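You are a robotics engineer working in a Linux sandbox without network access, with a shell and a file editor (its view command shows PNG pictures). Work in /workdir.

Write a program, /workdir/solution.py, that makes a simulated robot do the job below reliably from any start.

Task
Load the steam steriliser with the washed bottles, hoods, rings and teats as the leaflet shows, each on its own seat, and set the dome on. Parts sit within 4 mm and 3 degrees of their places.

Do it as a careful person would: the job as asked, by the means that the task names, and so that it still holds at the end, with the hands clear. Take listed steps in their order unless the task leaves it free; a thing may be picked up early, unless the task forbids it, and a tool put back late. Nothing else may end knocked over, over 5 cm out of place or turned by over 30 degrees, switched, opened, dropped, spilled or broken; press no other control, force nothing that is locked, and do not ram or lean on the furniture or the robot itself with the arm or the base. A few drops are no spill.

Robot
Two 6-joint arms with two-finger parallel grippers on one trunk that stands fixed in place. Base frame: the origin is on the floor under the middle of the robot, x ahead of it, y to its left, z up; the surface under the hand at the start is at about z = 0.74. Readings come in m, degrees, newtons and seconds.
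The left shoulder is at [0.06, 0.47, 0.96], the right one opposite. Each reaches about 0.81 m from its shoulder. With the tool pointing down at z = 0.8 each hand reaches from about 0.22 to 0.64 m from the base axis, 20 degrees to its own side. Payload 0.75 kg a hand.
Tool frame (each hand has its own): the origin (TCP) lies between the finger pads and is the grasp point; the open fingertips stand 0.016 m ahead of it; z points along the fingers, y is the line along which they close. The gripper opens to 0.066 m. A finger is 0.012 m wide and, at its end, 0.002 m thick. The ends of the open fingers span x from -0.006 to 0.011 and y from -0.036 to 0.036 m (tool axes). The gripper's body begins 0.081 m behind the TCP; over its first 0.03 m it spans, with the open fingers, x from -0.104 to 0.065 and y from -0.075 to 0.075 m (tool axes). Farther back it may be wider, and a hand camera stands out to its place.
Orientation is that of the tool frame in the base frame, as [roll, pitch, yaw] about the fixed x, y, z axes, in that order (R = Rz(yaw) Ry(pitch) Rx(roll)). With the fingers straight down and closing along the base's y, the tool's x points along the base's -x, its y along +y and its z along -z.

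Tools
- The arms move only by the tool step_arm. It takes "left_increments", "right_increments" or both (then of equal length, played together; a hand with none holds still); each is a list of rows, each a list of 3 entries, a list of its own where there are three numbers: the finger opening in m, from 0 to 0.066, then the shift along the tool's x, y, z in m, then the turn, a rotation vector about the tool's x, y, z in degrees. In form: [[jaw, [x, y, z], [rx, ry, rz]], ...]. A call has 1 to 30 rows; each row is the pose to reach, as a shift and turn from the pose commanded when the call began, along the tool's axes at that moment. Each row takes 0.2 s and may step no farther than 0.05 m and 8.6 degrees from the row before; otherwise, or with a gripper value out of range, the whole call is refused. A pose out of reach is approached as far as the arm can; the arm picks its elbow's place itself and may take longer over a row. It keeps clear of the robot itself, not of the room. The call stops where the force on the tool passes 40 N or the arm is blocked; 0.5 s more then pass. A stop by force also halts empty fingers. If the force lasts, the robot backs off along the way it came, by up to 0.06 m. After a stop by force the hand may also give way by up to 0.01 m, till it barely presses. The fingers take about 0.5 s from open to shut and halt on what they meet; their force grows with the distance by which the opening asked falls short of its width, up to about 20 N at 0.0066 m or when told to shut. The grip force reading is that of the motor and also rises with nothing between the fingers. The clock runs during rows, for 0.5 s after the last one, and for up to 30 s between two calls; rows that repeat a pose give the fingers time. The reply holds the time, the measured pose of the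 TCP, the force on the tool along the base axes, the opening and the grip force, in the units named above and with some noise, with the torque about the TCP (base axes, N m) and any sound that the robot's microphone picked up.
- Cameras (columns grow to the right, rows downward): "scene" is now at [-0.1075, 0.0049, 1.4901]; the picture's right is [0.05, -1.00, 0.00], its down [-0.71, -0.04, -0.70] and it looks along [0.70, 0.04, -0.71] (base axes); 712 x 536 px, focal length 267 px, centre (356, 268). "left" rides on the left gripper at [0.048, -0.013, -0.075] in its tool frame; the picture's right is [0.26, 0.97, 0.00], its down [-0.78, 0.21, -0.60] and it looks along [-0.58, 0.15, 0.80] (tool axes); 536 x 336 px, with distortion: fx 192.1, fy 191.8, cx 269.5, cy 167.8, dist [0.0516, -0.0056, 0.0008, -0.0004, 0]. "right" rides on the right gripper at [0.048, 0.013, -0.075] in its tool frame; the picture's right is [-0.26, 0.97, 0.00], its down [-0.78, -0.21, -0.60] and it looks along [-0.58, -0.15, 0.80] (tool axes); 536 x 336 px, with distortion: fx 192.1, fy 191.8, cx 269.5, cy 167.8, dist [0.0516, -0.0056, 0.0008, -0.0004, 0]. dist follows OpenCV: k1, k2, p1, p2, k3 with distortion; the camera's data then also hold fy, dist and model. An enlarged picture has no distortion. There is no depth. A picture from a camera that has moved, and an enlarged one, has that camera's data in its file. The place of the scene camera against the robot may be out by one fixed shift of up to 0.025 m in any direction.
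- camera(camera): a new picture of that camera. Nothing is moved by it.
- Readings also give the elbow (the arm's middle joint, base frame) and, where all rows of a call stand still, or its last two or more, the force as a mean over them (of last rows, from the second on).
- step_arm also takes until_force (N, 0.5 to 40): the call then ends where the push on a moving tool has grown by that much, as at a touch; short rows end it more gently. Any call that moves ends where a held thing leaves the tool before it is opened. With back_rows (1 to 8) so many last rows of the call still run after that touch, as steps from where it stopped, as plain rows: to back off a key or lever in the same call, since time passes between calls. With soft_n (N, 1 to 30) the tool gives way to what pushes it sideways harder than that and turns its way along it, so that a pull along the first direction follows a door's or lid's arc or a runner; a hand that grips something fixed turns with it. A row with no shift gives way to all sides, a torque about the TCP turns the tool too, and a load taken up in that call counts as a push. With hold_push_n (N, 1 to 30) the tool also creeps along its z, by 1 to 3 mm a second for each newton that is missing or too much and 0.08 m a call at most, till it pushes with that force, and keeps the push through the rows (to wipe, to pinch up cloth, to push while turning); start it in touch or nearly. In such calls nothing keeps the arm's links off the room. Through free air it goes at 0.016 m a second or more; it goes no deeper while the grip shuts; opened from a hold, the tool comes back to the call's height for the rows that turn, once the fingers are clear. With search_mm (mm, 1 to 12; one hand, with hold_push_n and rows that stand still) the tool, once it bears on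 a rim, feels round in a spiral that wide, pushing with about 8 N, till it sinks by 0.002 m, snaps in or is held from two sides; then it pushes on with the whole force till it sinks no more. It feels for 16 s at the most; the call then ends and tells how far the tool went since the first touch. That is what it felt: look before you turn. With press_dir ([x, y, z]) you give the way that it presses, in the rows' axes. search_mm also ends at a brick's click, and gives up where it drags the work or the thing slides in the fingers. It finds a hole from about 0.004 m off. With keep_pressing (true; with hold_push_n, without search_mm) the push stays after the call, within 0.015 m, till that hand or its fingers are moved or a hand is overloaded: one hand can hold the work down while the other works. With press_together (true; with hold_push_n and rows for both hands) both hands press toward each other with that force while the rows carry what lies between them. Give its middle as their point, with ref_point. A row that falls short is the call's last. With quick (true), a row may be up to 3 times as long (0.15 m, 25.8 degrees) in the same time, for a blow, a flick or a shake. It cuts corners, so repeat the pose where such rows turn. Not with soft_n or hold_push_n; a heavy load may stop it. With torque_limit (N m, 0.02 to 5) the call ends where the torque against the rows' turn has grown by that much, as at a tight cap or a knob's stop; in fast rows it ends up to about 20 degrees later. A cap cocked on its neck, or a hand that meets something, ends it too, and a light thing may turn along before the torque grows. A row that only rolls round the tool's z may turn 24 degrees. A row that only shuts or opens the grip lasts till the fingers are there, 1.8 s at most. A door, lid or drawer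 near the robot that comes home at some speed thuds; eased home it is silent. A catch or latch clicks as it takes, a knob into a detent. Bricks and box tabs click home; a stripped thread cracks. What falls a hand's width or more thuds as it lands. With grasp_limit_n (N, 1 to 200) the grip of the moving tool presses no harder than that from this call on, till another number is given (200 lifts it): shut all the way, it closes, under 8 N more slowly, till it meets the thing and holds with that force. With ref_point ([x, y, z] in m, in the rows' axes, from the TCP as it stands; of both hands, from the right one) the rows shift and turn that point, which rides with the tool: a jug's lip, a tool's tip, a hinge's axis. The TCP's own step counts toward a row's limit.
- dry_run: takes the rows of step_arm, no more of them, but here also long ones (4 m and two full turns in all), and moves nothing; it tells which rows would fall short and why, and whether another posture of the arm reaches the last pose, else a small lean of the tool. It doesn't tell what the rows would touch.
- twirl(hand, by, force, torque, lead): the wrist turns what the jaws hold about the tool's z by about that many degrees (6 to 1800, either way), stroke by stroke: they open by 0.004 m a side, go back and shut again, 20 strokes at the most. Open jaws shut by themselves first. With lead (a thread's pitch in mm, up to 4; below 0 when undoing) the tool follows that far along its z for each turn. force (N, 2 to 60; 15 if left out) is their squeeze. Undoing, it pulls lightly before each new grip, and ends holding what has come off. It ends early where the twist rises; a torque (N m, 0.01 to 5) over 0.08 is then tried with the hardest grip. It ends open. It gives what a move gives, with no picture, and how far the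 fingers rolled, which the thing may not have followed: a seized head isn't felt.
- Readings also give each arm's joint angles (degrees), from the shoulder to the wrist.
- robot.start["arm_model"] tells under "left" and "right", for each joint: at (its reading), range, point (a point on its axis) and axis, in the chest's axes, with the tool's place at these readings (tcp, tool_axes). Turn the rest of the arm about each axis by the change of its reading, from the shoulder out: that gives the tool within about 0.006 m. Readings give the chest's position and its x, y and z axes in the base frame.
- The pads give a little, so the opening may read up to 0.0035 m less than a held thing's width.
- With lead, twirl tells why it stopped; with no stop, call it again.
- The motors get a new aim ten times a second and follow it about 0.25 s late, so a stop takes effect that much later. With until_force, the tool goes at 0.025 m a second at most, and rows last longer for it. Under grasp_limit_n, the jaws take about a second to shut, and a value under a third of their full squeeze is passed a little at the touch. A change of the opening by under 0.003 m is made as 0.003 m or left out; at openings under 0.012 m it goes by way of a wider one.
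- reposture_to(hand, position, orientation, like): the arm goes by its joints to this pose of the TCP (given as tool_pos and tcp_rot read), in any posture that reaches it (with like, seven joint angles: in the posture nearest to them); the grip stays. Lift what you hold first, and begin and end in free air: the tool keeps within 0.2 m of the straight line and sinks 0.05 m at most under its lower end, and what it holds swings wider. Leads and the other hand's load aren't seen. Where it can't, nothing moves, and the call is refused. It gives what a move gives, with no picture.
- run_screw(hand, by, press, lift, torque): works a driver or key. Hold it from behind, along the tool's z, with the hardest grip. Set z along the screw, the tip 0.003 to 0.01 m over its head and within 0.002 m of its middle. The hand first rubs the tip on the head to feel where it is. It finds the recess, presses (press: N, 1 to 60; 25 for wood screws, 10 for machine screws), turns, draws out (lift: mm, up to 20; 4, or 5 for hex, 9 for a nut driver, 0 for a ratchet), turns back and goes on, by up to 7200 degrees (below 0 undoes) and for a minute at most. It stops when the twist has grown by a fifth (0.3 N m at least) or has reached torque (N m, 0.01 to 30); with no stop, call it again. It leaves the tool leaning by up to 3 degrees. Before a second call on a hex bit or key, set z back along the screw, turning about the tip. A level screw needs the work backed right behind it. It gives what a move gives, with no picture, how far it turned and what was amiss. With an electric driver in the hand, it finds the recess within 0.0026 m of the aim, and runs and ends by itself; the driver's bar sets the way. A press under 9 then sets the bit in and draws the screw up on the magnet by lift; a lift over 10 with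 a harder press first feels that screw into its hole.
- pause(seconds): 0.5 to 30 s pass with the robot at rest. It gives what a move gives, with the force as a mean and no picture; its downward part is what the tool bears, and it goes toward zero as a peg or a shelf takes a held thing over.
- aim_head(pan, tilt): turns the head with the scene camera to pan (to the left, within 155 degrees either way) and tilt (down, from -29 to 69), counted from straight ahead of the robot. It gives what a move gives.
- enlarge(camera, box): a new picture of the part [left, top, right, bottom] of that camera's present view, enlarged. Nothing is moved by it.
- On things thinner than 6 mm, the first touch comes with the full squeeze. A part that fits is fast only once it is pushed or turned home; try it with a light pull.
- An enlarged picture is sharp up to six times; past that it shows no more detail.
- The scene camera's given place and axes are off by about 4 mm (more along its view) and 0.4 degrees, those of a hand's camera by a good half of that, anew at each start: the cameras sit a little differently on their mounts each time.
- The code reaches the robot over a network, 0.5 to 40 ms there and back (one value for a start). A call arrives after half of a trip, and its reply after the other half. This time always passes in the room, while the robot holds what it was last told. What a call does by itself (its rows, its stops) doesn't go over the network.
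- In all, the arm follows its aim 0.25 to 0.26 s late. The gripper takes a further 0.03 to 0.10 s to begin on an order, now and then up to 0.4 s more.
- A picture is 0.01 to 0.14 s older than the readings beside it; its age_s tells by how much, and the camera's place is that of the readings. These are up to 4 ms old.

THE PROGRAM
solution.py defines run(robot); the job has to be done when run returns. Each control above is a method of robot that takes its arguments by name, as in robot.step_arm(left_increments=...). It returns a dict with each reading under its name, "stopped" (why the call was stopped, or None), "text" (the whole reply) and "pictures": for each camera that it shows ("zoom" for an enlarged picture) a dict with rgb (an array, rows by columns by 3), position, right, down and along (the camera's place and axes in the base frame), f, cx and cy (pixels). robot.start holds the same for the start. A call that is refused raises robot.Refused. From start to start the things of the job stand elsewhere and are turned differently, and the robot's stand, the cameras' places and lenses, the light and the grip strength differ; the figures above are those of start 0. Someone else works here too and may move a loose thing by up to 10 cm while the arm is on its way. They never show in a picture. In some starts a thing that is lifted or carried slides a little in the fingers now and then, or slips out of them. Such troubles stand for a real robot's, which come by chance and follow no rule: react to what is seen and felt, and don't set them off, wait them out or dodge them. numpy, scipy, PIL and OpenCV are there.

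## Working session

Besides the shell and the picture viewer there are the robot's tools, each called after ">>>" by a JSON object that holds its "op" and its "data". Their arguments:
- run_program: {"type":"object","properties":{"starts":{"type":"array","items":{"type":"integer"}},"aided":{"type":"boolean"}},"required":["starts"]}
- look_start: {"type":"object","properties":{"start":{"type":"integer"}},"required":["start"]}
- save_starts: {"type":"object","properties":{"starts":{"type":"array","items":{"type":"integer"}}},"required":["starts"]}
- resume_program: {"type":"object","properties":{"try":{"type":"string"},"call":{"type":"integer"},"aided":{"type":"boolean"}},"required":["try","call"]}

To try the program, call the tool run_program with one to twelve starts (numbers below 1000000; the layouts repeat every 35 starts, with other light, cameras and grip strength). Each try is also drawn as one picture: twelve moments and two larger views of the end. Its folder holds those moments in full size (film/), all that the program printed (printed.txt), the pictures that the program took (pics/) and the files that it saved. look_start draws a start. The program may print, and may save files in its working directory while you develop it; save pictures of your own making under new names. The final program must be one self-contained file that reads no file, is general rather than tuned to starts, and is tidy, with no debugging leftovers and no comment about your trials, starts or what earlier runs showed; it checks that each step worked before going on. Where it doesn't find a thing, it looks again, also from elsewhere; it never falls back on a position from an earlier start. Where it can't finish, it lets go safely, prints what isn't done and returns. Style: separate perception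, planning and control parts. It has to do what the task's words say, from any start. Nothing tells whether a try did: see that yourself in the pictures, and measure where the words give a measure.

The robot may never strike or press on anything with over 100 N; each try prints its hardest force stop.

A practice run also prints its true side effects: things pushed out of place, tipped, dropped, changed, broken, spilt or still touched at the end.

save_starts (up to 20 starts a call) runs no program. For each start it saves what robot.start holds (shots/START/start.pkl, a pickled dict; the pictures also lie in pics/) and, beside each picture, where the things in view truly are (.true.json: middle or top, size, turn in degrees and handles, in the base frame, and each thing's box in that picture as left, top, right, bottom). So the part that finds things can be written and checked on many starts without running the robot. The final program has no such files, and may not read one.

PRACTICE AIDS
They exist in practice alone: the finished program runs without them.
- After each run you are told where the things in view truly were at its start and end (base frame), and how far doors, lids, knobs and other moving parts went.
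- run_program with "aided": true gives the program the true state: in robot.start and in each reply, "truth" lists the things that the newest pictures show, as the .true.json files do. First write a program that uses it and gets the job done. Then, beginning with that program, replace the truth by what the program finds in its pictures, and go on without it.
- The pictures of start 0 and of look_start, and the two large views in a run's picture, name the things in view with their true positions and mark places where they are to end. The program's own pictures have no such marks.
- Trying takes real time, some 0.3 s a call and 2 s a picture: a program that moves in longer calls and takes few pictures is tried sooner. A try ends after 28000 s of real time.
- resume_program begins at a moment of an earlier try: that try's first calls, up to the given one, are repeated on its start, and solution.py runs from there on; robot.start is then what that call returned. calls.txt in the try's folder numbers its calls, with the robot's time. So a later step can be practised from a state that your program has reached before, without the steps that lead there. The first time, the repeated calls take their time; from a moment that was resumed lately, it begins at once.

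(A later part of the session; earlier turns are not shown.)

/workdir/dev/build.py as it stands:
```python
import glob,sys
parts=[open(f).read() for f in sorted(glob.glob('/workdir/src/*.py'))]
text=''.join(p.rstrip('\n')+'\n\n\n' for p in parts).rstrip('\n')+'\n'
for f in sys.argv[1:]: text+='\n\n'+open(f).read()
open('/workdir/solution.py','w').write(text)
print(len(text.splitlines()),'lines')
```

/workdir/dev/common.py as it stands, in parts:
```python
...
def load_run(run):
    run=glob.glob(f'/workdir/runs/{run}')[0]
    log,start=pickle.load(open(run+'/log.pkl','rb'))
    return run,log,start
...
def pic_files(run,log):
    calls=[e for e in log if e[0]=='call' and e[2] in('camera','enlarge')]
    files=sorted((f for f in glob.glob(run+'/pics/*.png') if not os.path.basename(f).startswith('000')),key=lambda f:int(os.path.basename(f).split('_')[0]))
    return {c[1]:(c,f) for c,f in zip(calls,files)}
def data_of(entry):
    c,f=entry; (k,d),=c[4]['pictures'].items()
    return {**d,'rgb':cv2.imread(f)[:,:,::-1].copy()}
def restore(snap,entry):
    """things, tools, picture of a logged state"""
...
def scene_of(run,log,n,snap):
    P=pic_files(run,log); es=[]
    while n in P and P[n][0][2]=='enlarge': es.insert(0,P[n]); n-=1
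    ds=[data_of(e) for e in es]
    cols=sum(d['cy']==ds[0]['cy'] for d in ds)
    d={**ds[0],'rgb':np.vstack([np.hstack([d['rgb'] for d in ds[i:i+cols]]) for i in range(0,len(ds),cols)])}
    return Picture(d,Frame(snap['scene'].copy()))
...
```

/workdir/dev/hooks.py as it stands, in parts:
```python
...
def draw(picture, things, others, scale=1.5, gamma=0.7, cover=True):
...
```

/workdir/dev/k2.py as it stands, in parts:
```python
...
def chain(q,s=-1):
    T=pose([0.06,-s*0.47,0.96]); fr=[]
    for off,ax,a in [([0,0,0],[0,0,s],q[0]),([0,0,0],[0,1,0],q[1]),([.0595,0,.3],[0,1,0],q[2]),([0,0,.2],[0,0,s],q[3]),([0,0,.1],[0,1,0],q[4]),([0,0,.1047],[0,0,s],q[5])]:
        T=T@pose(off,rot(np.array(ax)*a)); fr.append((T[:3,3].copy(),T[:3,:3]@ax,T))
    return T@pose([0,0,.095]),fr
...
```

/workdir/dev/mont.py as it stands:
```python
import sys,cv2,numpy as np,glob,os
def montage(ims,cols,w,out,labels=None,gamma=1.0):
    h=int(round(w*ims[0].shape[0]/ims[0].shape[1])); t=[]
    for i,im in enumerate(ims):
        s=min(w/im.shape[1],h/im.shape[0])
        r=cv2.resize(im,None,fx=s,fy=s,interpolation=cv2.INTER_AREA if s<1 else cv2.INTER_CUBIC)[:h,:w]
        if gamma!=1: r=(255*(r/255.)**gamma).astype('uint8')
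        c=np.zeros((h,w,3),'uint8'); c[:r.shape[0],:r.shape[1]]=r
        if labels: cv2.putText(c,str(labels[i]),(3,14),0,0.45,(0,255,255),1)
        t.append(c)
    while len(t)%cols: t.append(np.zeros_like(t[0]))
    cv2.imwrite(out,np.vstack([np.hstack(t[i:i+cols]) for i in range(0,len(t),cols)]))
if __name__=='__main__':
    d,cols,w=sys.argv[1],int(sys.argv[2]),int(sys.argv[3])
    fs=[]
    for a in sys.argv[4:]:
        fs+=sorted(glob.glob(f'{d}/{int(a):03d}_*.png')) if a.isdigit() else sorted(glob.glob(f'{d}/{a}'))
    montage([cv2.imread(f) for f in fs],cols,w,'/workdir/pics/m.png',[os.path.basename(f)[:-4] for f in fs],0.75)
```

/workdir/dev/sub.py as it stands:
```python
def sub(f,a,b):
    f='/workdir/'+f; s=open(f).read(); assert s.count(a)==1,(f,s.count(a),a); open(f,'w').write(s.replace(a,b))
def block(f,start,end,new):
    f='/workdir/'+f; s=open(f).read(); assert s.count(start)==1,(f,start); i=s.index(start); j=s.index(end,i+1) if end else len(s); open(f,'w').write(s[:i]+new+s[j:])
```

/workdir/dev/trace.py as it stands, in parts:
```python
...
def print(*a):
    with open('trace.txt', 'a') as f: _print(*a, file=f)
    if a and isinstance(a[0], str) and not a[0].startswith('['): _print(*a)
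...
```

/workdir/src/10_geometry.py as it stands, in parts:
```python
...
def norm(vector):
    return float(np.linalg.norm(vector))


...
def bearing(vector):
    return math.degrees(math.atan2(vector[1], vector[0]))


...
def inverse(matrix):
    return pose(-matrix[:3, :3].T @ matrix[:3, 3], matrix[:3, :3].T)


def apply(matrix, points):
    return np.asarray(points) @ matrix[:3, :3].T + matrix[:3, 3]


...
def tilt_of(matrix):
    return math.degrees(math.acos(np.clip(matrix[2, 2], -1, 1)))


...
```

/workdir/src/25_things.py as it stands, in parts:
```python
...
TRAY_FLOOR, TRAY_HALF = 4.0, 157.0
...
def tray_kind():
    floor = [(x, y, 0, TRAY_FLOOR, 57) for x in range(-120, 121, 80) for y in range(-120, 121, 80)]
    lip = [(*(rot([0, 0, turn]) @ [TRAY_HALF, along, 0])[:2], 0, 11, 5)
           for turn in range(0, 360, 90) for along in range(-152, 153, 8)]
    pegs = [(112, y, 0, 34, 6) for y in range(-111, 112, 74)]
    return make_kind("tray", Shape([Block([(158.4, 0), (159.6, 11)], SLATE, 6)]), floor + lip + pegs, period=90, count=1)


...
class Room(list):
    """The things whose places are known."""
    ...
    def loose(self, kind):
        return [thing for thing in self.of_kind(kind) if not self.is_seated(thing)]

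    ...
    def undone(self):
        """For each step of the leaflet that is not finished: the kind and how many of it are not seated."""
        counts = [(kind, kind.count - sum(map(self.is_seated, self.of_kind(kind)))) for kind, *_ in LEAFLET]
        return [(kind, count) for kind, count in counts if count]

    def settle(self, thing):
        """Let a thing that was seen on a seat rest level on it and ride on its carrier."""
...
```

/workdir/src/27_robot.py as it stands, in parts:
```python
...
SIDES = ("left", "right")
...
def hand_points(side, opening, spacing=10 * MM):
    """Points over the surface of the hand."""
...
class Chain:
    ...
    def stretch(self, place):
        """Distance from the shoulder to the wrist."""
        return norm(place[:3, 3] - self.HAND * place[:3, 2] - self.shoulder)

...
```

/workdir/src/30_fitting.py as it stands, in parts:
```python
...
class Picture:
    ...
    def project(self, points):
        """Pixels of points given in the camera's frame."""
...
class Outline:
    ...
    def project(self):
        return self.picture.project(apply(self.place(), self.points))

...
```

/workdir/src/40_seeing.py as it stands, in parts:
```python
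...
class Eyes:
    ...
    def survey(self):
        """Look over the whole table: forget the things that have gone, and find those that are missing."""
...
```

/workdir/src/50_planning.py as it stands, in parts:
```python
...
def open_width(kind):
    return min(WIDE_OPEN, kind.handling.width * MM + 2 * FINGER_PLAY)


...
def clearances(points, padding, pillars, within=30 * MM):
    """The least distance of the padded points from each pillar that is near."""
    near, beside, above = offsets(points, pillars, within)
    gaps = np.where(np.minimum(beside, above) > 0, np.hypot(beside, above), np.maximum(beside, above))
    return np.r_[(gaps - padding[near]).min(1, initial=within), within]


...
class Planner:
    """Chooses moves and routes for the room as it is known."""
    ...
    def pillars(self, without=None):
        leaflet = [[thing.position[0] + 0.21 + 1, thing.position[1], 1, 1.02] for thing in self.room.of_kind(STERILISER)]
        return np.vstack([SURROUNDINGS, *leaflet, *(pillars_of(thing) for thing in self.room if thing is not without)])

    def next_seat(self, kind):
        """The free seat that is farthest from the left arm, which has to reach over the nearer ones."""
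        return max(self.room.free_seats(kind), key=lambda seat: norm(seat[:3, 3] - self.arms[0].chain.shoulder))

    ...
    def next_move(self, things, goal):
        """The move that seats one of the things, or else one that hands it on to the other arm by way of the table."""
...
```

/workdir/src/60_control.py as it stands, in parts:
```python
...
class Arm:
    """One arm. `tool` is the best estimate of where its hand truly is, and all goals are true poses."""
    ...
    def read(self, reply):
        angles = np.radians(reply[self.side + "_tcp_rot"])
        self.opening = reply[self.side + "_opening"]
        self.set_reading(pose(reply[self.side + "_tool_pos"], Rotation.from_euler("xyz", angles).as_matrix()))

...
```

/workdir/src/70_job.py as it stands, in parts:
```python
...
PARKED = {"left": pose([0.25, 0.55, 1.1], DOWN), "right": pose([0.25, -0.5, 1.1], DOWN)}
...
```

```bash
cd /workdir && cat > dev/p2.py <<'EOF'
# offline plan on the first survey of a run
exec(open('/workdir/dev/common.py').read())
class R: pass
class OffEyes(Eyes):
    def scene_picture(self, points):
        p=self.pic; p.camera=self.scene_camera; return p
for r in sys.argv[1:]:
    run,log,start=load_run(r); R.start=start
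    st=[e for e in log if e[0]=='state' and e[2]=='survey']
    room=Room(); E=OffEyes(R,[],room); E.pic=scene_of(run,log,st[0][1],st[0][3]); E.survey()
    arms=[Arm(R,s) for s in SIDES]; P=Planner(arms,room); at=dict(PARKED)
    while room.undone():
        kind=room.undone()[0][0]; t0=time.time()
        m=P.next_move(room.loose(kind),P.next_seat(kind))
        if m is None: print('NONE',kind.name); t=room.loose(kind)[0]; t.local=P.next_seat(kind); room.settle(t); continue
        hand=hand_points(m.arm.side,open_width(kind))
        cl=[clearances(apply(p@m.grip,hand),np.zeros(len(hand)),P.pillars(m.thing)).min()*1000 for p in (m.start,m.goal)]
        print('  ',kind.name,m.arm.side,'cost %.2f tilt %.0f'%(m.cost,180-tilt_of(m.grip)),'yaws %.0f %.0f'%(bearing(m.start[:3,0]),bearing(m.goal[:3,0])),'clear',np.round(cl,1),'stretch %.3f %.3f'%tuple(m.arm.chain.stretch(p@m.grip) for p in (m.start,m.goal)),'t %.1f'%(time.time()-t0), m.start[:2,3], m.goal[:2,3])
        m.thing.local=m.goal; room.settle(m.thing)
EOF
python3 dev/p2.py 013_start8 013_start0
```

```text
   hood left cost 3.89 tilt 10 yaws -40 -160 clear [16.7  5.8] stretch 0.393 0.573 t 1.3 [0.4657 0.5473] [0.5004 0.1414]
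   hood left cost 3.49 tilt 10 yaws -40 70 clear [16.8  5.8] stretch 0.380 0.564 t 1.1 [0.4647 0.4733] [0.4288 0.0703]
   hood left cost 1.87 tilt 30 yaws -50 -90 clear [16.  8.] stretch 0.338 0.403 t 0.9 [0.4636 0.3993] [0.4293 0.2131]
   hood left cost 2.03 tilt 37 yaws -50 -0 clear [14.4  7.7] stretch 0.327 0.372 t 0.7 [0.4627 0.3253] [0.3576 0.1419]
   bottle left cost 0.34 tilt 10 yaws -60 -30 clear [22.6 24.2] stretch 0.488 0.547 t 0.6 [0.5448 0.3242] [0.4793 0.091 ]
   bottle left cost 0.36 tilt 20 yaws -50 -90 clear [24.1 23.8] stretch 0.466 0.483 t 0.4 [0.5478 0.5463] [0.4797 0.192 ]
   bottle left cost 0.31 tilt 20 yaws -50 -0 clear [24.  23.8] stretch 0.450 0.468 t 0.4 [0.5468 0.4723] [0.3783 0.0913]
   bottle left cost 0.07 tilt 20 yaws -20 -30 clear [30.  23.6] stretch 0.428 0.374 t 0.3 [0.5458 0.3983] [0.3787 0.1924]
   rack left cost 0.69 tilt 30 yaws -90 -90 clear [26.   9.1] stretch 0.543 0.460 t 0.1 [ 0.348 -0.093] [0.429  0.1417]
   ring left cost 6.07 tilt 0 yaws 0 -50 clear [6. 6.] stretch 0.334 0.570 t 1.3 [0.3906 0.4742] [0.492  0.1415]
   ring left cost 5.98 tilt 0 yaws 0 -40 clear [6. 6.] stretch 0.340 0.566 t 1.1 [0.3895 0.4003] [0.4288 0.0787]
   ring left cost 6.66 tilt 0 yaws 90 40 clear [6. 6.] stretch 0.357 0.484 t 0.8 [0.3885 0.3263] [0.4292 0.2047]
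   ring left cost 7.21 tilt 0 yaws 80 -130 clear [6. 6.] stretch 0.343 0.478 t 0.4 [0.3869 0.5673] [0.366  0.1419]
   teat left cost 2.85 tilt 0 yaws 10 40 clear [12.   8.6] stretch 0.279 0.585 t 1.5 [0.3236 0.5492] [0.4748 0.0956]
   teat left cost 1.95 tilt 0 yaws -10 -50 clear [12.   8.6] stretch 0.301 0.534 t 1.1 [0.3205 0.3272] [0.4751 0.1875]
   teat left cost 1.93 tilt 0 yaws 0 -40 clear [12.   8.6] stretch 0.266 0.527 t 0.8 [0.3225 0.4752] [0.3829 0.0959]
   teat left cost 2.18 tilt 0 yaws 0 40 clear [12.   8.6] stretch 0.274 0.463 t 0.4 [0.3215 0.4012] [0.3832 0.1878]
   dome right cost 0.14 tilt 30 yaws 40 50 clear [30. 30.] stretch 0.459 0.394 t 0.6 [ 0.5376 -0.2237] [ 0.314  -0.0733]
   dome left cost 0.34 tilt 37 yaws -60 -50 clear [30.  25.1] stretch 0.492 0.415 t 0.2 [ 0.314  -0.0733] [0.429  0.1417]
   hood left cost 3.91 tilt 56 yaws -80 -90 clear [11.6  7.5] stretch 0.465 0.546 t 0.7 [0.5151 0.4735] [0.5499 0.0564]
   hood left cost 4.92 tilt 50 yaws -40 -0 clear [9.7 7.3] stretch 0.344 0.549 t 0.8 [0.5201 0.3996] [ 0.4784 -0.0149]
   hood left cost 1.89 tilt 30 yaws -50 -90 clear [14.7  8. ] stretch 0.404 0.485 t 0.8 [0.525  0.3258] [0.4785 0.1279]
   hood left cost 1.96 tilt 30 yaws -50 -0 clear [14.7  8. ] stretch 0.427 0.482 t 0.6 [0.5299 0.252 ] [0.407  0.0566]
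   bottle left cost 1.09 tilt 30 yaws -40 -30 clear [22.  14.4] stretch 0.467 0.570 t 0.3 [0.5972 0.479 ] [0.5289 0.0059]
   bottle left cost 0.36 tilt 30 yaws -40 -80 clear [22.1 21.5] stretch 0.466 0.532 t 0.4 [0.6021 0.4052] [0.529  0.1069]
   bottle left cost 0.32 tilt 30 yaws -40 -10 clear [22.1 21.5] stretch 0.476 0.529 t 0.4 [0.6071 0.3313] [0.4279 0.006 ]
   bottle left cost 0.11 tilt 20 yaws -20 -30 clear [24.3 23.6] stretch 0.526 0.465 t 0.3 [0.6121 0.2574] [0.428 0.107]
   rack right cost 1.83 tilt 50 yaws 90 90 clear [12.8  9.1] stretch 0.366 0.567 t 0.1 [ 0.3981 -0.1784] [0.4785 0.0565]
   ring left cost 9.94 tilt 37 yaws -100 -90 clear [3.7 3.7] stretch 0.415 0.575 t 0.9 [0.4511 0.3208] [0.5415 0.0564]
   ring left cost 9.74 tilt 37 yaws -140 -0 clear [3.7 3.7] stretch 0.513 0.573 t 0.8 [0.456  0.2469] [ 0.4784 -0.0065]
   ring left cost 6.32 tilt 0 yaws 0 40 clear [6. 6.] stretch 0.397 0.571 t 0.6 [0.4462 0.3946] [0.4785 0.1195]
   ring left cost 6.61 tilt 0 yaws -20 -130 clear [6. 6.] stretch 0.385 0.570 t 0.4 [0.4413 0.4684] [0.4155 0.0566]
   teat left cost 7.14 tilt 30 yaws 10 -20 clear [10.   2.3] stretch 0.335 0.580 t 0.4 [0.3884 0.2425] [0.5244 0.0105]
   teat left cost 2.49 tilt 20 yaws -70 -40 clear [10.5  7.2] stretch 0.313 0.547 t 0.8 [0.3833 0.3163] [0.5245 0.1024]
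   teat left cost 2.55 tilt 20 yaws -60 -50 clear [10.5  7.2] stretch 0.285 0.546 t 0.6 [0.3783 0.3902] [0.4324 0.0106]
   teat left cost 2.20 tilt 0 yaws 10 40 clear [12.   8.6] stretch 0.317 0.551 t 0.4 [0.3735 0.464 ] [0.4325 0.1025]
   dome right cost 1.29 tilt 56 yaws 40 40 clear [30.  24.9] stretch 0.405 0.521 t 0.2 [ 0.5882 -0.3086] [0.4785 0.0565]
```

```bash
cd /workdir && cat > /tmp/e3.py <<'EOF'
exec(open('/workdir/dev/sub.py').read())
f='src/25_things.py'
sub(f,"    floor = [(x, y, 0, TRAY_FLOOR, 57) for x in range(-120, 121, 80) for y in range(-120, 121, 80)]\n","    floor = [(0, 0, 0, TRAY_FLOOR, 1.3 * TRAY_HALF)]\n")
EOF
python3 /tmp/e3.py; python3 dev/p2.py 013_start8 013_start0 | grep -v bottle; python3 dev/build.py dev/hooks.py dev/trace.py
```

```text
   hood left cost 3.72 tilt 10 yaws -40 -160 clear [16.7  5.8] stretch 0.393 0.573 t 1.2 [0.4657 0.5473] [0.5004 0.1414]
   hood left cost 3.28 tilt 10 yaws -40 70 clear [16.8  5.8] stretch 0.380 0.564 t 1.0 [0.4647 0.4733] [0.4288 0.0703]
   hood left cost 1.66 tilt 30 yaws -50 -90 clear [16.  8.] stretch 0.338 0.403 t 0.8 [0.4636 0.3993] [0.4293 0.2131]
   hood left cost 1.83 tilt 37 yaws -50 -0 clear [14.4  7.7] stretch 0.327 0.372 t 0.6 [0.4627 0.3253] [0.3576 0.1419]
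   rack left cost 0.69 tilt 30 yaws -90 -90 clear [26.   9.1] stretch 0.543 0.460 t 0.1 [ 0.348 -0.093] [0.429  0.1417]
   ring left cost 4.11 tilt 0 yaws -40 -50 clear [6. 6.] stretch 0.333 0.570 t 1.3 [0.3906 0.4742] [0.492  0.1415]
   ring left cost 4.05 tilt 0 yaws -40 -40 clear [6. 6.] stretch 0.340 0.566 t 1.2 [0.3895 0.4003] [0.4288 0.0787]
   ring left cost 4.57 tilt 20 yaws -90 -30 clear [4.5 4.5] stretch 0.337 0.415 t 0.8 [0.3885 0.3263] [0.4292 0.2047]
   ring left cost 5.43 tilt 0 yaws 80 -130 clear [6. 6.] stretch 0.343 0.478 t 0.5 [0.3869 0.5673] [0.366  0.1419]
   teat left cost 2.45 tilt 10 yaws 40 40 clear [11.2  8. ] stretch 0.253 0.580 t 1.5 [0.3215 0.4012] [0.4748 0.0956]
   teat left cost 1.53 tilt 0 yaws -10 -50 clear [12.   8.6] stretch 0.266 0.534 t 1.1 [0.3225 0.4752] [0.4751 0.1875]
   teat left cost 1.62 tilt 0 yaws -20 -40 clear [12.   8.6] stretch 0.301 0.527 t 0.9 [0.3205 0.3272] [0.3829 0.0959]
   teat left cost 1.81 tilt 0 yaws 30 40 clear [12.   8.6] stretch 0.279 0.463 t 0.4 [0.3236 0.5492] [0.3832 0.1878]
   dome right cost 0.14 tilt 30 yaws 40 50 clear [30. 30.] stretch 0.459 0.394 t 0.6 [ 0.5376 -0.2237] [ 0.314  -0.0733]
   dome left cost 0.34 tilt 37 yaws -60 -50 clear [30.  25.1] stretch 0.492 0.415 t 0.2 [ 0.314  -0.0733] [0.429  0.1417]
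   hood left cost 3.72 tilt 56 yaws -80 -90 clear [11.6  7.5] stretch 0.465 0.546 t 0.6 [0.5151 0.4735] [0.5499 0.0564]
   hood left cost 4.64 tilt 50 yaws -40 -0 clear [9.7 7.3] stretch 0.344 0.549 t 0.7 [0.5201 0.3996] [ 0.4784 -0.0149]
   hood left cost 1.68 tilt 30 yaws -50 -90 clear [14.7  8. ] stretch 0.404 0.485 t 0.8 [0.525  0.3258] [0.4785 0.1279]
   hood left cost 1.77 tilt 30 yaws -50 -0 clear [14.7  8. ] stretch 0.427 0.482 t 0.6 [0.5299 0.252 ] [0.407  0.0566]
   rack right cost 1.83 tilt 50 yaws 90 90 clear [12.8  9.1] stretch 0.366 0.567 t 0.1 [ 0.3981 -0.1784] [0.4785 0.0565]
   ring left cost 6.58 tilt 37 yaws -100 -90 clear [3.7 3.7] stretch 0.431 0.575 t 0.8 [0.456  0.2469] [0.5415 0.0564]
   ring left cost 6.67 tilt 37 yaws -100 -0 clear [3.7 3.7] stretch 0.415 0.573 t 0.7 [0.4511 0.3208] [ 0.4784 -0.0065]
   ring left cost 4.09 tilt 10 yaws -40 -40 clear [5.2 5.2] stretch 0.365 0.537 t 0.5 [0.4462 0.3946] [0.4785 0.1195]
   ring left cost 4.56 tilt 10 yaws -90 -50 clear [5.2 5.2] stretch 0.383 0.537 t 0.4 [0.4413 0.4684] [0.4155 0.0566]
   teat left cost 6.65 tilt 30 yaws 20 -20 clear [10.   2.3] stretch 0.295 0.580 t 0.4 [0.3833 0.3163] [0.5244 0.0105]
   teat left cost 2.09 tilt 20 yaws 0 -40 clear [10.5  7.2] stretch 0.345 0.547 t 0.8 [0.3884 0.2425] [0.5245 0.1024]
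   teat left cost 2.11 tilt 20 yaws -50 -50 clear [10.5  7.2] stretch 0.273 0.546 t 0.6 [0.3735 0.464 ] [0.4324 0.0106]
   teat left cost 1.85 tilt 0 yaws 0 40 clear [12.   8.6] stretch 0.332 0.551 t 0.4 [0.3783 0.3902] [0.4325 0.1025]
   dome right cost 1.29 tilt 56 yaws 40 40 clear [30.  24.9] stretch 0.405 0.521 t 0.2 [ 0.5882 -0.3086] [0.4785 0.0565]
1627 lines
```

>>> {"op": "run_program", "data": {"starts": [8,2,5]}}

```text
start 8: the program ran to its end; ended at 755 s after 610 calls; force stops 0; side effects: none; picture: runs/016_start8/film.png
truly, at the start (base frame, m): steam steriliser middle [0.426, 0.15, 0.832], turned -90.0 degrees; purple washed hood middle [0.461, 0.556, 0.767], turned -91.0 degrees; purple washed ring middle [0.382, 0.576, 0.754], turned -126.0 degrees; purple washed bottle middle [0.542, 0.481, 0.79], turned 89.0 degrees; amber teat middle [0.319, 0.557, 0.765], turned -91.0 degrees; purple washed hood middle [0.46, 0.482, 0.767], turned -91.0 degrees; purple washed ring middle [0.386, 0.483, 0.754], turned -91.0 degrees; amber teat middle [0.318, 0.483, 0.765], turned -91.0 degrees; purple washed bottle middle [0.543, 0.555, 0.79], turned 89.0 degrees; purple washed bottle middle [0.541, 0.407, 0.79], turned 89.0 degrees; purple washed hood middle [0.459, 0.408, 0.767], turned -91.0 degrees; purple washed ring middle [0.385, 0.409, 0.754], turned -91.0 degrees; upper rack middle [0.346, -0.085, 0.762], turned -90.0 degrees; amber teat middle [0.317, 0.409, 0.765], turned -91.0 degrees; purple washed bottle middle [0.541, 0.333, 0.79], turned 89.0 degrees; purple washed hood middle [0.459, 0.334, 0.767], turned -91.0 degrees
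truly, at the end (base frame, m): steam steriliser middle [0.426, 0.15, 0.832], turned -90.0 degrees; purple washed ring middle [0.362, 0.15, 0.912], turned 24.0 degrees; purple washed bottle middle [0.375, 0.099, 0.846], turned 139.0 degrees; amber teat middle [0.379, 0.195, 0.925], turned -81.0 degrees; purple washed hood middle [0.426, 0.079, 0.823], turned 19.0 degrees; purple washed ring middle [0.488, 0.151, 0.912], turned -100.0 degrees; amber teat middle [0.47, 0.197, 0.925], turned -130.0 degrees; purple washed bottle middle [0.374, 0.201, 0.846], turned 79.0 degrees; purple washed ring middle [0.427, 0.088, 0.912], turned -90.0 degrees; upper rack middle [0.425, 0.151, 0.921], turned -90.0 degrees; amber teat middle [0.471, 0.104, 0.925], turned -90.0 degrees; purple washed hood middle [0.356, 0.15, 0.823], turned -41.0 degrees; steriliser dome middle [0.426, 0.15, 0.893], turned -69.0 degrees; purple washed ring middle [0.425, 0.213, 0.912], turned -31.0 degrees; amber teat middle [0.379, 0.104, 0.925], turned -111.0 degrees; drying tray middle [0.429, 0.445, 0.757], turned -91.0 degrees
The steriliser is loaded and its dome is on.
END [610 755s] real 904

start 2: the program ran to its end; ended at 722 s after 593 calls; force stops 0; side effects: none; picture: runs/016_start2/film.png
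truly, at the start (base frame, m): steam steriliser middle [0.376, 0.05, 0.832], turned -90.0 degrees; purple washed hood middle [0.411, 0.466, 0.767], turned -90.0 degrees; purple washed ring middle [0.337, 0.466, 0.754], turned -90.0 degrees; purple washed bottle middle [0.493, 0.392, 0.79], turned 90.0 degrees; amber teat middle [0.269, 0.466, 0.765], turned -90.0 degrees; purple washed hood middle [0.411, 0.392, 0.767], turned -90.0 degrees; purple washed ring middle [0.337, 0.392, 0.754], turned -90.0 degrees; amber teat middle [0.269, 0.392, 0.765], turned -90.0 degrees; purple washed bottle middle [0.493, 0.466, 0.79], turned 90.0 degrees; purple washed bottle middle [0.493, 0.318, 0.79], turned 90.0 degrees; purple washed hood middle [0.411, 0.318, 0.767], turned -90.0 degrees; purple washed ring middle [0.337, 0.318, 0.754], turned -90.0 degrees; upper rack middle [0.296, -0.185, 0.762], turned -90.0 degrees; amber teat middle [0.269, 0.318, 0.765], turned -90.0 degrees; purple washed bottle middle [0.493, 0.244, 0.79], turned 90.0 degrees; purple washed hood middle [0.411, 0.244, 0.767], turned -90.0 degrees
truly, at the end (base frame, m): steam steriliser middle [0.376, 0.05, 0.832], turned -90.0 degrees; purple washed hood middle [0.376, -0.022, 0.823], turned -10.0 degrees; purple washed ring middle [0.375, 0.113, 0.912], turned -110.0 degrees; purple washed bottle middle [0.325, -0.001, 0.846], turned 129.0 degrees; amber teat middle [0.33, 0.096, 0.927], turned -130.0 degrees; purple washed ring middle [0.314, 0.051, 0.912], turned 180.0 degrees; amber teat middle [0.421, 0.097, 0.925], turned -119.0 degrees; purple washed bottle middle [0.427, 0.0, 0.846], turned 109.0 degrees; purple washed hood middle [0.306, 0.051, 0.823], turned -40.0 degrees; purple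 washed ring middle [0.376, -0.014, 0.912], turned -171.0 degrees; upper rack middle [0.376, 0.05, 0.921], turned -90.0 degrees; amber teat middle [0.33, 0.004, 0.925], turned -170.0 degrees; purple washed bottle middle [0.326, 0.1, 0.846], turned 81.0 degrees; purple washed hood middle [0.375, 0.121, 0.823], turned -180.0 degrees; steriliser dome middle [0.377, 0.049, 0.893], turned -80.0 degrees; purple washed ring middle [0.439, 0.05, 0.912], turned -91.0 degrees
The steriliser is loaded and its dome is on.
END [593 722s] real 871

start 5: the program ran to its end; ended at 784 s after 623 calls; force stops 0; side effects: none; picture: runs/016_start5/film.png
truly, at the start (base frame, m): steam steriliser middle [0.476, 0.1, 0.832], turned -90.0 degrees; purple washed hood middle [0.506, 0.508, 0.767], turned -90.0 degrees; purple washed ring middle [0.432, 0.507, 0.754], turned -90.0 degrees; purple washed bottle middle [0.588, 0.434, 0.79], turned 90.0 degrees; amber teat middle [0.364, 0.507, 0.765], turned -90.0 degrees; purple washed hood middle [0.506, 0.434, 0.767], turned -90.0 degrees; purple washed ring middle [0.432, 0.433, 0.754], turned -90.0 degrees; amber teat middle [0.364, 0.433, 0.765], turned -90.0 degrees; purple washed bottle middle [0.588, 0.508, 0.79], turned 90.0 degrees; purple washed bottle middle [0.588, 0.36, 0.79], turned 90.0 degrees; purple washed hood middle [0.506, 0.36, 0.767], turned -90.0 degrees; purple washed ring middle [0.432, 0.359, 0.754], turned -90.0 degrees; upper rack middle [0.39, -0.14, 0.762], turned -89.0 degrees; amber teat middle [0.364, 0.359, 0.765], turned -90.0 degrees; purple washed bottle middle [0.589, 0.286, 0.79], turned 90.0 degrees; purple washed hood middle [0.507, 0.286, 0.767], turned -90.0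 degrees
truly, at the end (base frame, m): steam steriliser middle [0.476, 0.1, 0.832], turned -90.0 degrees; purple washed ring middle [0.538, 0.099, 0.912], turned 89.0 degrees; amber teat middle [0.429, 0.146, 0.925], turned -92.0 degrees; purple washed hood middle [0.476, 0.029, 0.823], turned -49.0 degrees; purple washed ring middle [0.476, 0.162, 0.912], turned -61.0 degrees; amber teat middle [0.52, 0.053, 0.925], turned -39.0 degrees; purple washed bottle middle [0.425, 0.048, 0.846], turned 130.0 degrees; purple washed ring middle [0.475, 0.037, 0.912], turned -1.0 degrees; upper rack middle [0.476, 0.1, 0.921], turned -91.0 degrees; amber teat middle [0.522, 0.145, 0.925], turned -141.0 degrees; purple washed bottle middle [0.425, 0.152, 0.846], turned 90.0 degrees; purple washed hood middle [0.404, 0.101, 0.823], turned -60.0 degrees; steriliser dome middle [0.476, 0.1, 0.893], turned -71.0 degrees; purple washed ring middle [0.413, 0.101, 0.912], turned 79.0 degrees; amber teat middle [0.429, 0.056, 0.925], turned -95.0 degrees; drying tray middle [0.476, 0.397, 0.757], turned -90.0 degrees
The steriliser is loaded and its dome is on.
END [623 784s] real 922
```

```bash
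cd /workdir && grep -h -E "REST|SETBACK|False" runs/016_start*/trace.txt | cut -c1-150; sed -n '/PICK teat/,/PICK dome/p' runs/016_start2/trace.txt | grep -v orient | tail -28 | cut -c1-200
```

```text
[12 20s]   orient l False sup 0.29 n 623 chi 1.5 (-11.2 -6.3 -7.5 1.8 0.4 -4.2) sd (0.6 0.3 0.4 0.1 0.1 0.1)
[44 60s] REST hood True level 0.77 askew 0.73 n 44 (0.5 0.3 0.1 0.0) askew (1.0 0.5 0.3 0.0)
[68 96s] REST hood True level 0.81 askew 0.79 n 42 (0.7 0.1 0.1 0.0) askew (1.1 0.5 0.6 0.0)
[88 125s] REST hood True level 0.68 askew 0.73 n 44 (1.1 0.4 0.2 0.0) askew (1.2 0.1 0.9 0.0)
[112 155s] REST hood True level 0.66 askew 0.73 n 44 (0.7 0.1 0.2 0.0) askew (0.8 0.0 1.1 0.0)
[150 200s] REST bottle True level 0.81 askew 0.82 n 84 (0.6 0.0 0.2 0.0) askew (0.5 0.5 0.5 0.0)
[182 241s] REST bottle True level 0.78 askew 0.76 n 83 (0.8 0.0 0.2 0.0) askew (1.1 0.8 0.5 0.0)
[212 277s] REST bottle True level 0.76 askew 0.74 n 84 (0.6 0.0 0.3 0.0) askew (0.4 0.1 0.4 0.0)
[240 310s] REST bottle True level 0.71 askew 0.73 n 83 (0.5 0.1 0.1 0.0) askew (0.8 0.3 0.3 0.0)
[269 349s]   orient r False sup 0.08 n 1 chi 0.1 (-0.0 0.0 0.1 0.0 -0.0 0.0) sd (1.4 1.4 1.4 0.2 0.3 0.3)
[275 354s]   orient r False sup 0.00 n 0 chi 0.0 (-0.0 0.0 0.0 0.0 -0.0 0.0) sd (1.4 1.4 1.4 0.3 0.3 0.3)
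[282 361s]   orient r False sup 0.68 n 17 chi 0.2 (0.0 -0.0 -0.0 -0.0 -0.0 0.0) sd (1.4 1.3 1.2 0.1 0.3 0.3)
[284 362s] REST rack True level 0.79 askew 0.79 n 311 (0.9 0.3 0.1 0.3) askew (1.0 0.3 0.1 0.3)
[314 398s] REST ring True level 0.77 askew 0.77 n 96 (0.7 0.1 0.0 0.0) askew (0.7 0.1 0.3 0.0)
[337 428s] REST ring True level 0.93 askew 0.94 n 96 (0.5 0.0 0.2 0.0) askew (0.4 0.1 0.8 0.0)
[358 456s] REST ring True level 0.76 askew 0.77 n 91 (1.4 0.1 0.1 0.0) askew (0.6 0.4 2.9 0.0)
[382 489s] REST ring True level 0.78 askew 0.77 n 100 (0.9 0.1 0.1 0.0) askew (0.8 0.2 0.4 0.0)
[424 533s] REST teat True level 0.47 askew 0.65 n 71 (0.9 0.3 0.0 0.0) askew (2.0 2.7 1.5 0.0)
[457 573s] REST teat True level 0.66 askew 0.80 n 93 (0.2 0.4 0.1 0.0) askew (1.5 1.5 4.1 0.0)
[484 608s] REST teat True level 0.77 askew 0.78 n 96 (1.4 0.1 0.3 0.0) askew (1.5 0.4 0.7 0.0)
[513 644s] REST teat True level 0.74 askew 0.82 n 90 (0.7 0.1 0.0 0.0) askew (2.6 1.5 6.3 0.0)
[539 678s]   orient r False sup 0.32 n 215 chi 0.7 (0.0 -0.5 0.2 -0.1 0.1 -0.1) sd (1.0 1.2 1.0 0.1 0.2 0.1)
[542 684s]   orient r False sup 0.41 n 33 chi 0.4 (0.3 0.0 0.3 0.0 -0.1 -0.0) sd (1.3 1.5 1.4 0.2 0.2 0.2)
[576 710s]   orient r False sup 0.42 n 247 chi 1.0 (-0.3 0.4 0.2 0.0 -0.0 0.1) sd (0.3 0.3 0.2 0.1 0.1 0.1)
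[579 712s]   orient r False sup 0.35 n 204 chi 0.4 (-0.2 0.1 -0.1 0.0 -0.0 0.0) sd (0.3 0.3 0.2 0.1 0.1 0.1)
[582 714s]   orient r False sup 0.34 n 189 chi 0.7 (-0.4 0.2 -0.1 -0.0 -0.0 0.1) sd (0.3 0.3 0.2 0.1 0.1 0.1)
[583 714s] REST dome True level 0.52 askew 0.62 n 130 (1.2 0.0 0.1 0.0) askew (2.4 5.5 3.3 0.0)
[33 51s] REST hood True level 0.80 askew 0.77 n 30 (0.9 0.2 0.1 0.0) askew (1.5 0.3 0.9 0.0)
[56 88s] REST hood True level 0.84 askew 0.84 n 44 (0.2 0.5 0.2 0.0) askew (0.1 1.0 3.3 0.0)
[79 118s] REST hood True level 0.69 askew 0.83 n 42 (0.4 0.1 0.1 0.0) askew (0.7 0.0 1.1 0.0)
[101 146s] REST hood True level 0.79 askew 0.82 n 40 (0.8 0.1 0.1 0.0) askew (0.5 1.7 2.2 0.0)
[140 196s] REST bottle True level 0.85 askew 0.84 n 88 (0.7 0.1 0.1 0.0) askew (0.7 0.1 0.2 0.0)
[172 235s] REST bottle True level 0.80 askew 0.80 n 82 (1.0 0.0 0.3 0.0) askew (0.7 0.6 0.7 0.0)
[202 273s] REST bottle True level 0.74 askew 0.71 n 83 (1.6 0.0 0.2 0.0) askew (1.8 0.9 0.6 0.0)
[226 304s] REST bottle True level 0.66 askew 0.68 n 85 (1.2 0.1 0.2 0.0) askew (0.5 1.3 1.3 0.0)
[254 347s]   orient r False sup 0.00 n 0 chi 0.0 (0.0 0.0 0.0 0.0 0.0 0.0) sd (1.4 1.4 1.4 0.3 0.3 0.3)
[254 347s]   refit rack held  False sup 0.49 n 194 chi 0.1 (-0.1 -0.1 0.0 -0.0 0.0 0.1) sd (0.0 0.1 0.1 0.1 0.1 0.1)
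[258 350s]   orient r False sup 0.00 n 0 chi 0.0 (0.0 0.0 0.0 0.0 0.0 0.0) sd (1.4 1.4 1.4 0.3 0.3 0.3)
[258 350s]   refit rack held  False sup 0.49 n 192 chi 0.0 (-0.0 0.0 0.0 -0.0 -0.0 -0.0) sd (0.0 0.1 0.1 0.1 0.1 0.1)
[260 352s]   orient r False sup 0.00 n 0 chi 0.0 (0.0 0.0 0.0 0.0 0.0 0.0) sd (1.4 1.4 1.4 0.3 0.3 0.3)
[262 354s]   orient r False sup 0.00 n 0 chi 0.0 (0.0 0.0 0.0 0.0 0.0 0.0) sd (1.4 1.4 1.4 0.3 0.3 0.3)
[264 356s]   orient r False sup 0.00 n 0 chi 0.0 (0.0 0.0 0.0 0.0 0.0 0.0) sd (1.4 1.4 1.4 0.3 0.3 0.3)
[264 356s] REST rack True level 0.55 askew 0.54 n 422 (0.8 1.3 0.4 0.1) askew (0.9 1.3 0.4 0.2)
[275 372s]   orient l False sup 0.43 n 115 chi 1.5 (0.0 -1.0 -0.1 -0.0 -0.4 -0.0) sd (0.2 0.3 0.3 0.2 0.1 0.1)
[277 374s]   orient l False sup 0.42 n 57 chi 1.0 (0.3 -1.5 0.4 -0.1 0.0 -0.1) sd (0.3 0.2 0.6 0.3 0.3 0.2)
[298 401s] REST ring True level 0.89 askew 0.91 n 96 (0.9 0.2 0.1 0.0) askew (1.0 0.3 0.4 0.0)
[321 433s] REST ring True level 0.86 askew 0.84 n 100 (0.4 0.5 0.1 0.0) askew (0.3 0.6 0.4 0.0)
[341 461s] REST ring True level 0.84 askew 0.84 n 82 (0.3 1.2 0.1 0.0) askew (0.5 1.7 0.1 0.0)
[363 492s] REST ring True level 0.85 askew 0.84 n 97 (0.9 0.3 0.0 0.0) askew (0.9 0.5 0.8 0.0)
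[408 542s] REST teat True level 0.79 askew 0.77 n 95 (0.3 0.2 0.0 0.0) askew (0.2 0.1 0.3 0.0)
[438 579s] REST teat True level 0.82 askew 0.82 n 92 (0.7 0.4 0.1 0.0) askew (0.3 0.7 0.6 0.0)
[462 610s]   orient l False sup 0.43 n 199 chi 1.5 (-0.1 0.4 -0.1 -0.0 0.0 0.1) sd (0.1 0.1 0.2 0.1 0.1 0.1)
[465 612s]   orient l False sup 0.43 n 203 chi 1.4 (0.1 0.3 0.2 0.0 0.0 0.1) sd (0.2 0.1 0.2 0.1 0.1 0.1)
[469 615s] REST teat True level 0.79 askew 0.79 n 94 (1.9 0.2 0.1 0.0) askew (2.0 0.1 0.1 0.0)
[482 634s]   orient l False sup 0.88 n 22 chi 0.3 (0.1 -0.0 -0.0 -0.0 -0.0 -0.0) sd (0.3 0.7 0.8 0.2 0.2 0.2)
[495 649s] REST teat True level 0.73 askew 0.73 n 93 (0.5 0.0 0.2 0.0) askew (0.6 0.4 0.8 0.0)
[514 674s]   orient r False sup 0.65 n 17 chi 0.2 (-0.1 0.0 0.1 0.0 -0.0 0.0) sd (1.0 1.8 1.3 0.2 0.3 0.2)
[552 712s] REST dome True level 0.88 askew 0.88 n 207 (0.3 0.0 0.1 0.0) askew (0.2 0.1 0.1 0.0)
[559 729s]   orient l False sup 0.00 n 0 chi 0.0 (0.0 0.0 0.0 0.0 0.0 0.0) sd (1.1 1.1 1.1 0.2 0.2 0.2)
[563 734s]   orient l False sup 0.00 n 0 chi 0.0 (0.0 0.0 0.0 0.0 0.0 0.0) sd (1.2 1.1 1.1 0.2 0.2 0.2)
[566 739s]   orient l False sup 0.00 n 0 chi 0.0 (0.0 0.0 0.0 0.0 0.0 0.0) sd (1.0 1.0 1.0 0.2 0.2 0.2)
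[569 744s]   orient l False sup 0.00 n 0 chi 0.0 (0.0 0.0 0.0 0.0 0.0 0.0) sd (1.2 1.2 1.3 0.2 0.2 0.2)
[573 746s]   orient l False sup 0.00 n 0 chi 0.0 (0.0 0.0 0.0 0.0 0.0 0.0) sd (1.2 1.2 1.3 0.2 0.2 0.2)
[611 775s]   orient l False sup 0.44 n 235 chi 0.4 (0.1 -0.0 -0.1 -0.0 -0.0 -0.0) sd (0.2 0.2 0.2 0.1 0.1 0.1)
[615 776s] REST dome True level 0.64 askew 0.61 n 132 (0.7 0.1 0.2 0.0) askew (0.7 0.5 0.4 0.0)
[25 41s]   travel l False sigma 9.3 left (-3.4 -15.0 -124.3 -0.5 0.8 -4.4)
[36 51s] REST hood True level 0.68 askew 0.68 n 38 (0.7 0.0 0.0 0.0) askew (0.8 0.1 0.4 0.0)
[65 93s] REST hood True level 0.74 askew 0.68 n 40 (0.4 0.1 0.1 0.0) askew (0.6 0.4 1.5 0.0)
[89 125s] REST hood True level 0.79 askew 0.76 n 42 (1.2 0.1 0.1 0.0) askew (1.3 0.4 1.2 0.0)
[112 154s] REST hood True level 0.80 askew 0.75 n 44 (0.9 0.4 0.2 0.0) askew (0.7 0.2 1.0 0.0)
[145 192s] REST bottle True level 0.72 askew 0.67 n 79 (0.9 0.0 0.4 0.0) askew (0.8 0.4 0.9 0.0)
[174 232s] REST bottle True level 0.75 askew 0.75 n 84 (1.0 0.0 0.1 0.0) askew (1.3 0.4 0.3 0.0)
[202 269s] REST bottle True level 0.70 askew 0.80 n 84 (0.2 0.1 0.4 0.0) askew (0.7 1.2 1.2 0.0)
[228 303s] REST bottle True level 0.79 askew 0.77 n 84 (1.3 0.1 0.3 0.0) askew (0.3 0.7 1.2 0.0)
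[266 348s] REST rack True level 0.79 askew 0.79 n 346 (0.6 0.4 0.1 0.0) askew (0.6 0.4 0.1 0.0)
[301 389s] REST ring True level 0.78 askew 0.78 n 100 (0.9 0.1 0.1 0.0) askew (0.9 0.1 0.6 0.0)
[323 419s] REST ring True level 0.84 askew 0.84 n 100 (1.1 0.1 0.1 0.0) askew (1.1 0.1 0.6 0.0)
[343 445s] REST ring True level 0.93 askew 0.93 n 98 (0.1 0.0 0.0 0.0) askew (0.1 0.0 0.1 0.0)
[364 478s] REST ring True level 0.78 askew 0.80 n 100 (0.2 0.2 0.0 0.0) askew (0.2 0.5 1.8 0.0)
[404 522s] REST teat True level 0.84 askew 0.84 n 94 (0.4 0.2 0.1 0.0) askew (0.3 0.2 0.5 0.0)
[429 557s] REST teat True level 0.76 askew 0.75 n 97 (1.0 0.0 0.1 0.0) askew (1.0 0.1 0.3 0.0)
[453 588s] REST teat True level 0.75 askew 0.75 n 89 (0.6 0.1 0.1 0.0) askew (0.6 0.0 0.3 0.0)
[465 606s]   orient l False sup 0.73 n 22 chi 0.5 (0.2 -0.0 -0.0 -0.0 -0.0 -0.0) sd (0.2 0.7 0.8 0.2 0.2 0.2)
[476 619s] REST teat True level 0.74 askew 0.73 n 94 (0.9 0.1 0.1 0.0) askew (0.8 0.2 0.1 0.0)
[517 669s]   orient r False sup 0.44 n 256 chi 1.3 (0.8 -0.2 -0.1 -0.1 0.0 0.2) sd (0.7 0.7 0.7 0.1 0.1 0.1)
[537 683s] REST dome True level 0.75 askew 0.76 n 199 (0.0 0.1 0.1 0.0) askew (0.1 0.4 0.1 0.0)
[544 701s]   orient l False sup 0.00 n 0 chi 0.0 (0.0 0.0 0.0 0.0 0.0 0.0) sd (1.0 1.0 1.0 0.2 0.2 0.2)
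[549 706s]   orient l False sup 0.00 n 0 chi 0.0 (0.0 0.0 0.0 0.0 0.0 0.0) sd (1.1 1.0 1.0 0.2 0.2 0.2)
[552 712s]   orient l False sup 0.00 n 0 chi 0.0 (0.0 0.0 0.0 0.0 0.0 0.0) sd (0.9 0.9 0.9 0.2 0.2 0.2)
[555 716s]   orient l False sup 0.47 n 9 chi 0.2 (0.1 -0.1 0.1 -0.0 -0.0 0.0) sd (1.0 0.9 1.1 0.2 0.2 0.2)
[559 718s]   orient l False sup 0.63 n 22 chi 0.2 (0.2 0.1 0.0 0.0 -0.0 0.0) sd (0.9 0.9 1.0 0.2 0.2 0.2)
[600 748s] REST dome True level 0.61 askew 0.50 n 143 (0.3 0.1 0.2 0.0) askew (1.3 3.6 1.1 0.0)
[485 609s] PICK teat left tilt 10 yaws -90 -130 (0.268 0.455 0.744) -> (0.331 0.085 0.904)
[486 616s]   travel l True sigma 1.2 left (-0.0 5.4 -1.6 1.0 -0.1 -0.2)
[487 616s]   refit teat   True sup 0.89 n 89 chi 0.9 (1.0 -1.2 -1.6 0.0 0.0 0.0) sd (0.2 0.7 0.8)
[488 618s]   travel l True sigma 1.0 left (-1.7 0.2 -23.3 0.2 0.2 0.1)
[490 619s]   bring 1 calls, z 53.8 left (-0.4 1.1 -0.6 0.2 0.2 -0.1) F [4.6, 0.9, -1.9] jaw 36.6
[491 621s]   bring 1 calls, z 30.8 left (-1.1 1.0 -0.1 0.4 -0.1 0.3) F [0.2, 1.0, 3.2] jaw 36.6
[492 621s]   refit teat   True sup 0.82 n 75 chi 0.4 (0.4 0.4 0.1 0.0 0.0 0.0) sd (0.1 0.3 0.4)
[493 622s]   bring 1 calls, z 31.0 left (-0.4 0.8 0.4 -0.0 0.1 -0.1) F [4.1, 0.0, -2.8] jaw 36.6
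[494 624s]   jaw 0 {'grasp_limit_n': 8} -> 0.021 4.3
[496 626s]   refit teat held  True sup 0.75 n 45 chi 0.9 (0.5 -0.1 -0.4 0.2 0.4 0.1) sd (0.3 0.3 0.7 0.7 1.2 1.2)
[496 626s] PUT teat grip error (-0.6 0.1 0.1 0.7 0.1 0.0)
[497 631s]   travel l True sigma 1.1 left (-6.7 -5.6 -32.4 -0.9 1.8 -1.6)
[498 631s]   refit teat held  True sup 0.84 n 51 chi 1.0 (-0.9 -0.7 -0.6 0.1 0.9 0.1) sd (0.4 0.2 0.7 0.6 1.2 1.2)
[501 635s]   bring 3 calls, z 196.2 left (-0.1 -1.0 -0.0 0.0 0.0 -0.3) F [4.4, -5.3, -0.6] jaw 20.0
[505 639s]   bring 4 calls, z 170.2 left (-0.6 0.2 -0.2 -0.1 0.1 -0.2) F [5.2, -5.9, -0.4] jaw 20.0
[506 639s]   refit teat held  True sup 0.78 n 46 chi 0.8 (0.0 -0.9 -0.2 -0.5 -0.1 -0.0) sd (0.4 0.2 0.8 0.7 1.2 1.2)
[508 641s]   bring 2 calls, z 170.2 left (0.3 -0.3 0.5 -0.0 -0.0 -0.1) F [-1.9, 2.8, 0.4] jaw 20.0
[509 641s]   refit teat held  True sup 0.72 n 44 chi 0.6 (0.3 -0.0 -0.7 0.2 -0.6 -0.0) sd (0.4 0.2 0.7 0.7 1.3 1.2)
[510 643s]   bring 1 calls, z 165.2 left (-0.3 -0.9 0.2 -0.1 -0.1 0.1) F [-0.4, 0.4, 2.6] jaw 20.0
[511 643s]   refit teat held  True sup 0.78 n 47 chi 0.6 (0.0 -0.4 -0.4 0.2 -0.5 -0.1) sd (0.4 0.2 0.7 0.6 1.2 1.2)
[512 644s]   jaw 0.0364 {} -> 0.036 0.1
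[513 644s] REST teat True level 0.74 askew 0.82 n 90 (0.7 0.1 0.0 0.0) askew (2.6 1.5 6.3 0.0)
[514 646s]   travel l True sigma 0.6 left (0.0 -0.3 -21.6 0.0 -0.0 -0.1)
[515 652s]   travel l True sigma 1.6 left (-0.0 -0.2 3.8 1.5 -0.0 -0.0)
[523 652s] SURVEY 20 ste 175/225 0.1|tra 179/216 0.9|dom 288/298 0.0|rac* 157/265 1.2|rin* 75/91 1.2|rin* 79/92 1.4|rin* 86/98 1.0|rin* 73/90 0.5|tea* 57/99 1.5|tea* 40/99 3.1|tea* 71/91 1.2|tea* 78/9
[524 659s]   travel r True sigma 2.6 left (4.7 -4.3 -2.9 0.0 0.0 -0.1)
[526 661s]   travel r True sigma 0.9 left (8.4 -4.7 -12.1 -0.0 -0.2 -1.1)
[527 661s] PICK dome right tilt 44 yaws 50 60 (0.486 -0.326 0.740) -> (0.376 0.039 0.800)
```

View /workdir/runs/016_start2/film.png

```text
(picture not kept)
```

```bash
cd /workdir && cat > dev/v1.py <<'EOF'
# crops round a kind in hand pictures: run kind n n n
exec(open('/workdir/dev/common.py').read())
run,log,start=load_run(sys.argv[1]); P=pic_files(run,log); ims=[]; name=sys.argv[2]
for n in map(int,sys.argv[3:]):
    snap=[e for e in log if e[0]=='state' and e[1]==n][-1][3]
    things,tools,pic=restore(snap,P[n]); side=P[n][0][3]['camera']
    t=min((t for t in things if t.kind.name==name),key=lambda t:norm(t.position-tools[side].position))
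    c=pic.project(apply(inverse(pic.camera.place),apply(t.place,t.shape.middle)))
    h=int(max(48,1.3*t.shape.radius/norm(t.position-pic.camera.position)*192)); x,y=np.clip(c.astype(int),h,pic.size-h); s=480/(2*h)
    raw=data_of(P[n])['rgb'][:,:,::-1]; raw=(255*(raw/255.)**0.7).astype('uint8')
    a=cv2.resize(raw[y-h:y+h,x-h:x+h],(480,480),interpolation=cv2.INTER_CUBIC)
    b=draw(pic,things,things,s)[int((y-h)*s):int((y-h)*s)+480,int((x-h)*s):int((x-h)*s)+480]
    b=cv2.resize(b,(480,480)); cv2.putText(a,str(n),(5,20),0,.7,(0,255,255),2)
    ims.append(np.vstack([a,b]))
cv2.imwrite('/tmp/v.jpg',np.hstack(ims))
EOF
python3 dev/v1.py 016_start2 teat 509 511 513 484; python3 - <<'EOF'
import cv2
im=cv2.imread('/workdir/runs/016_start2/s523.jpg'); print(im.shape)
EOF
```

```text
(1072, 2848, 3)
```

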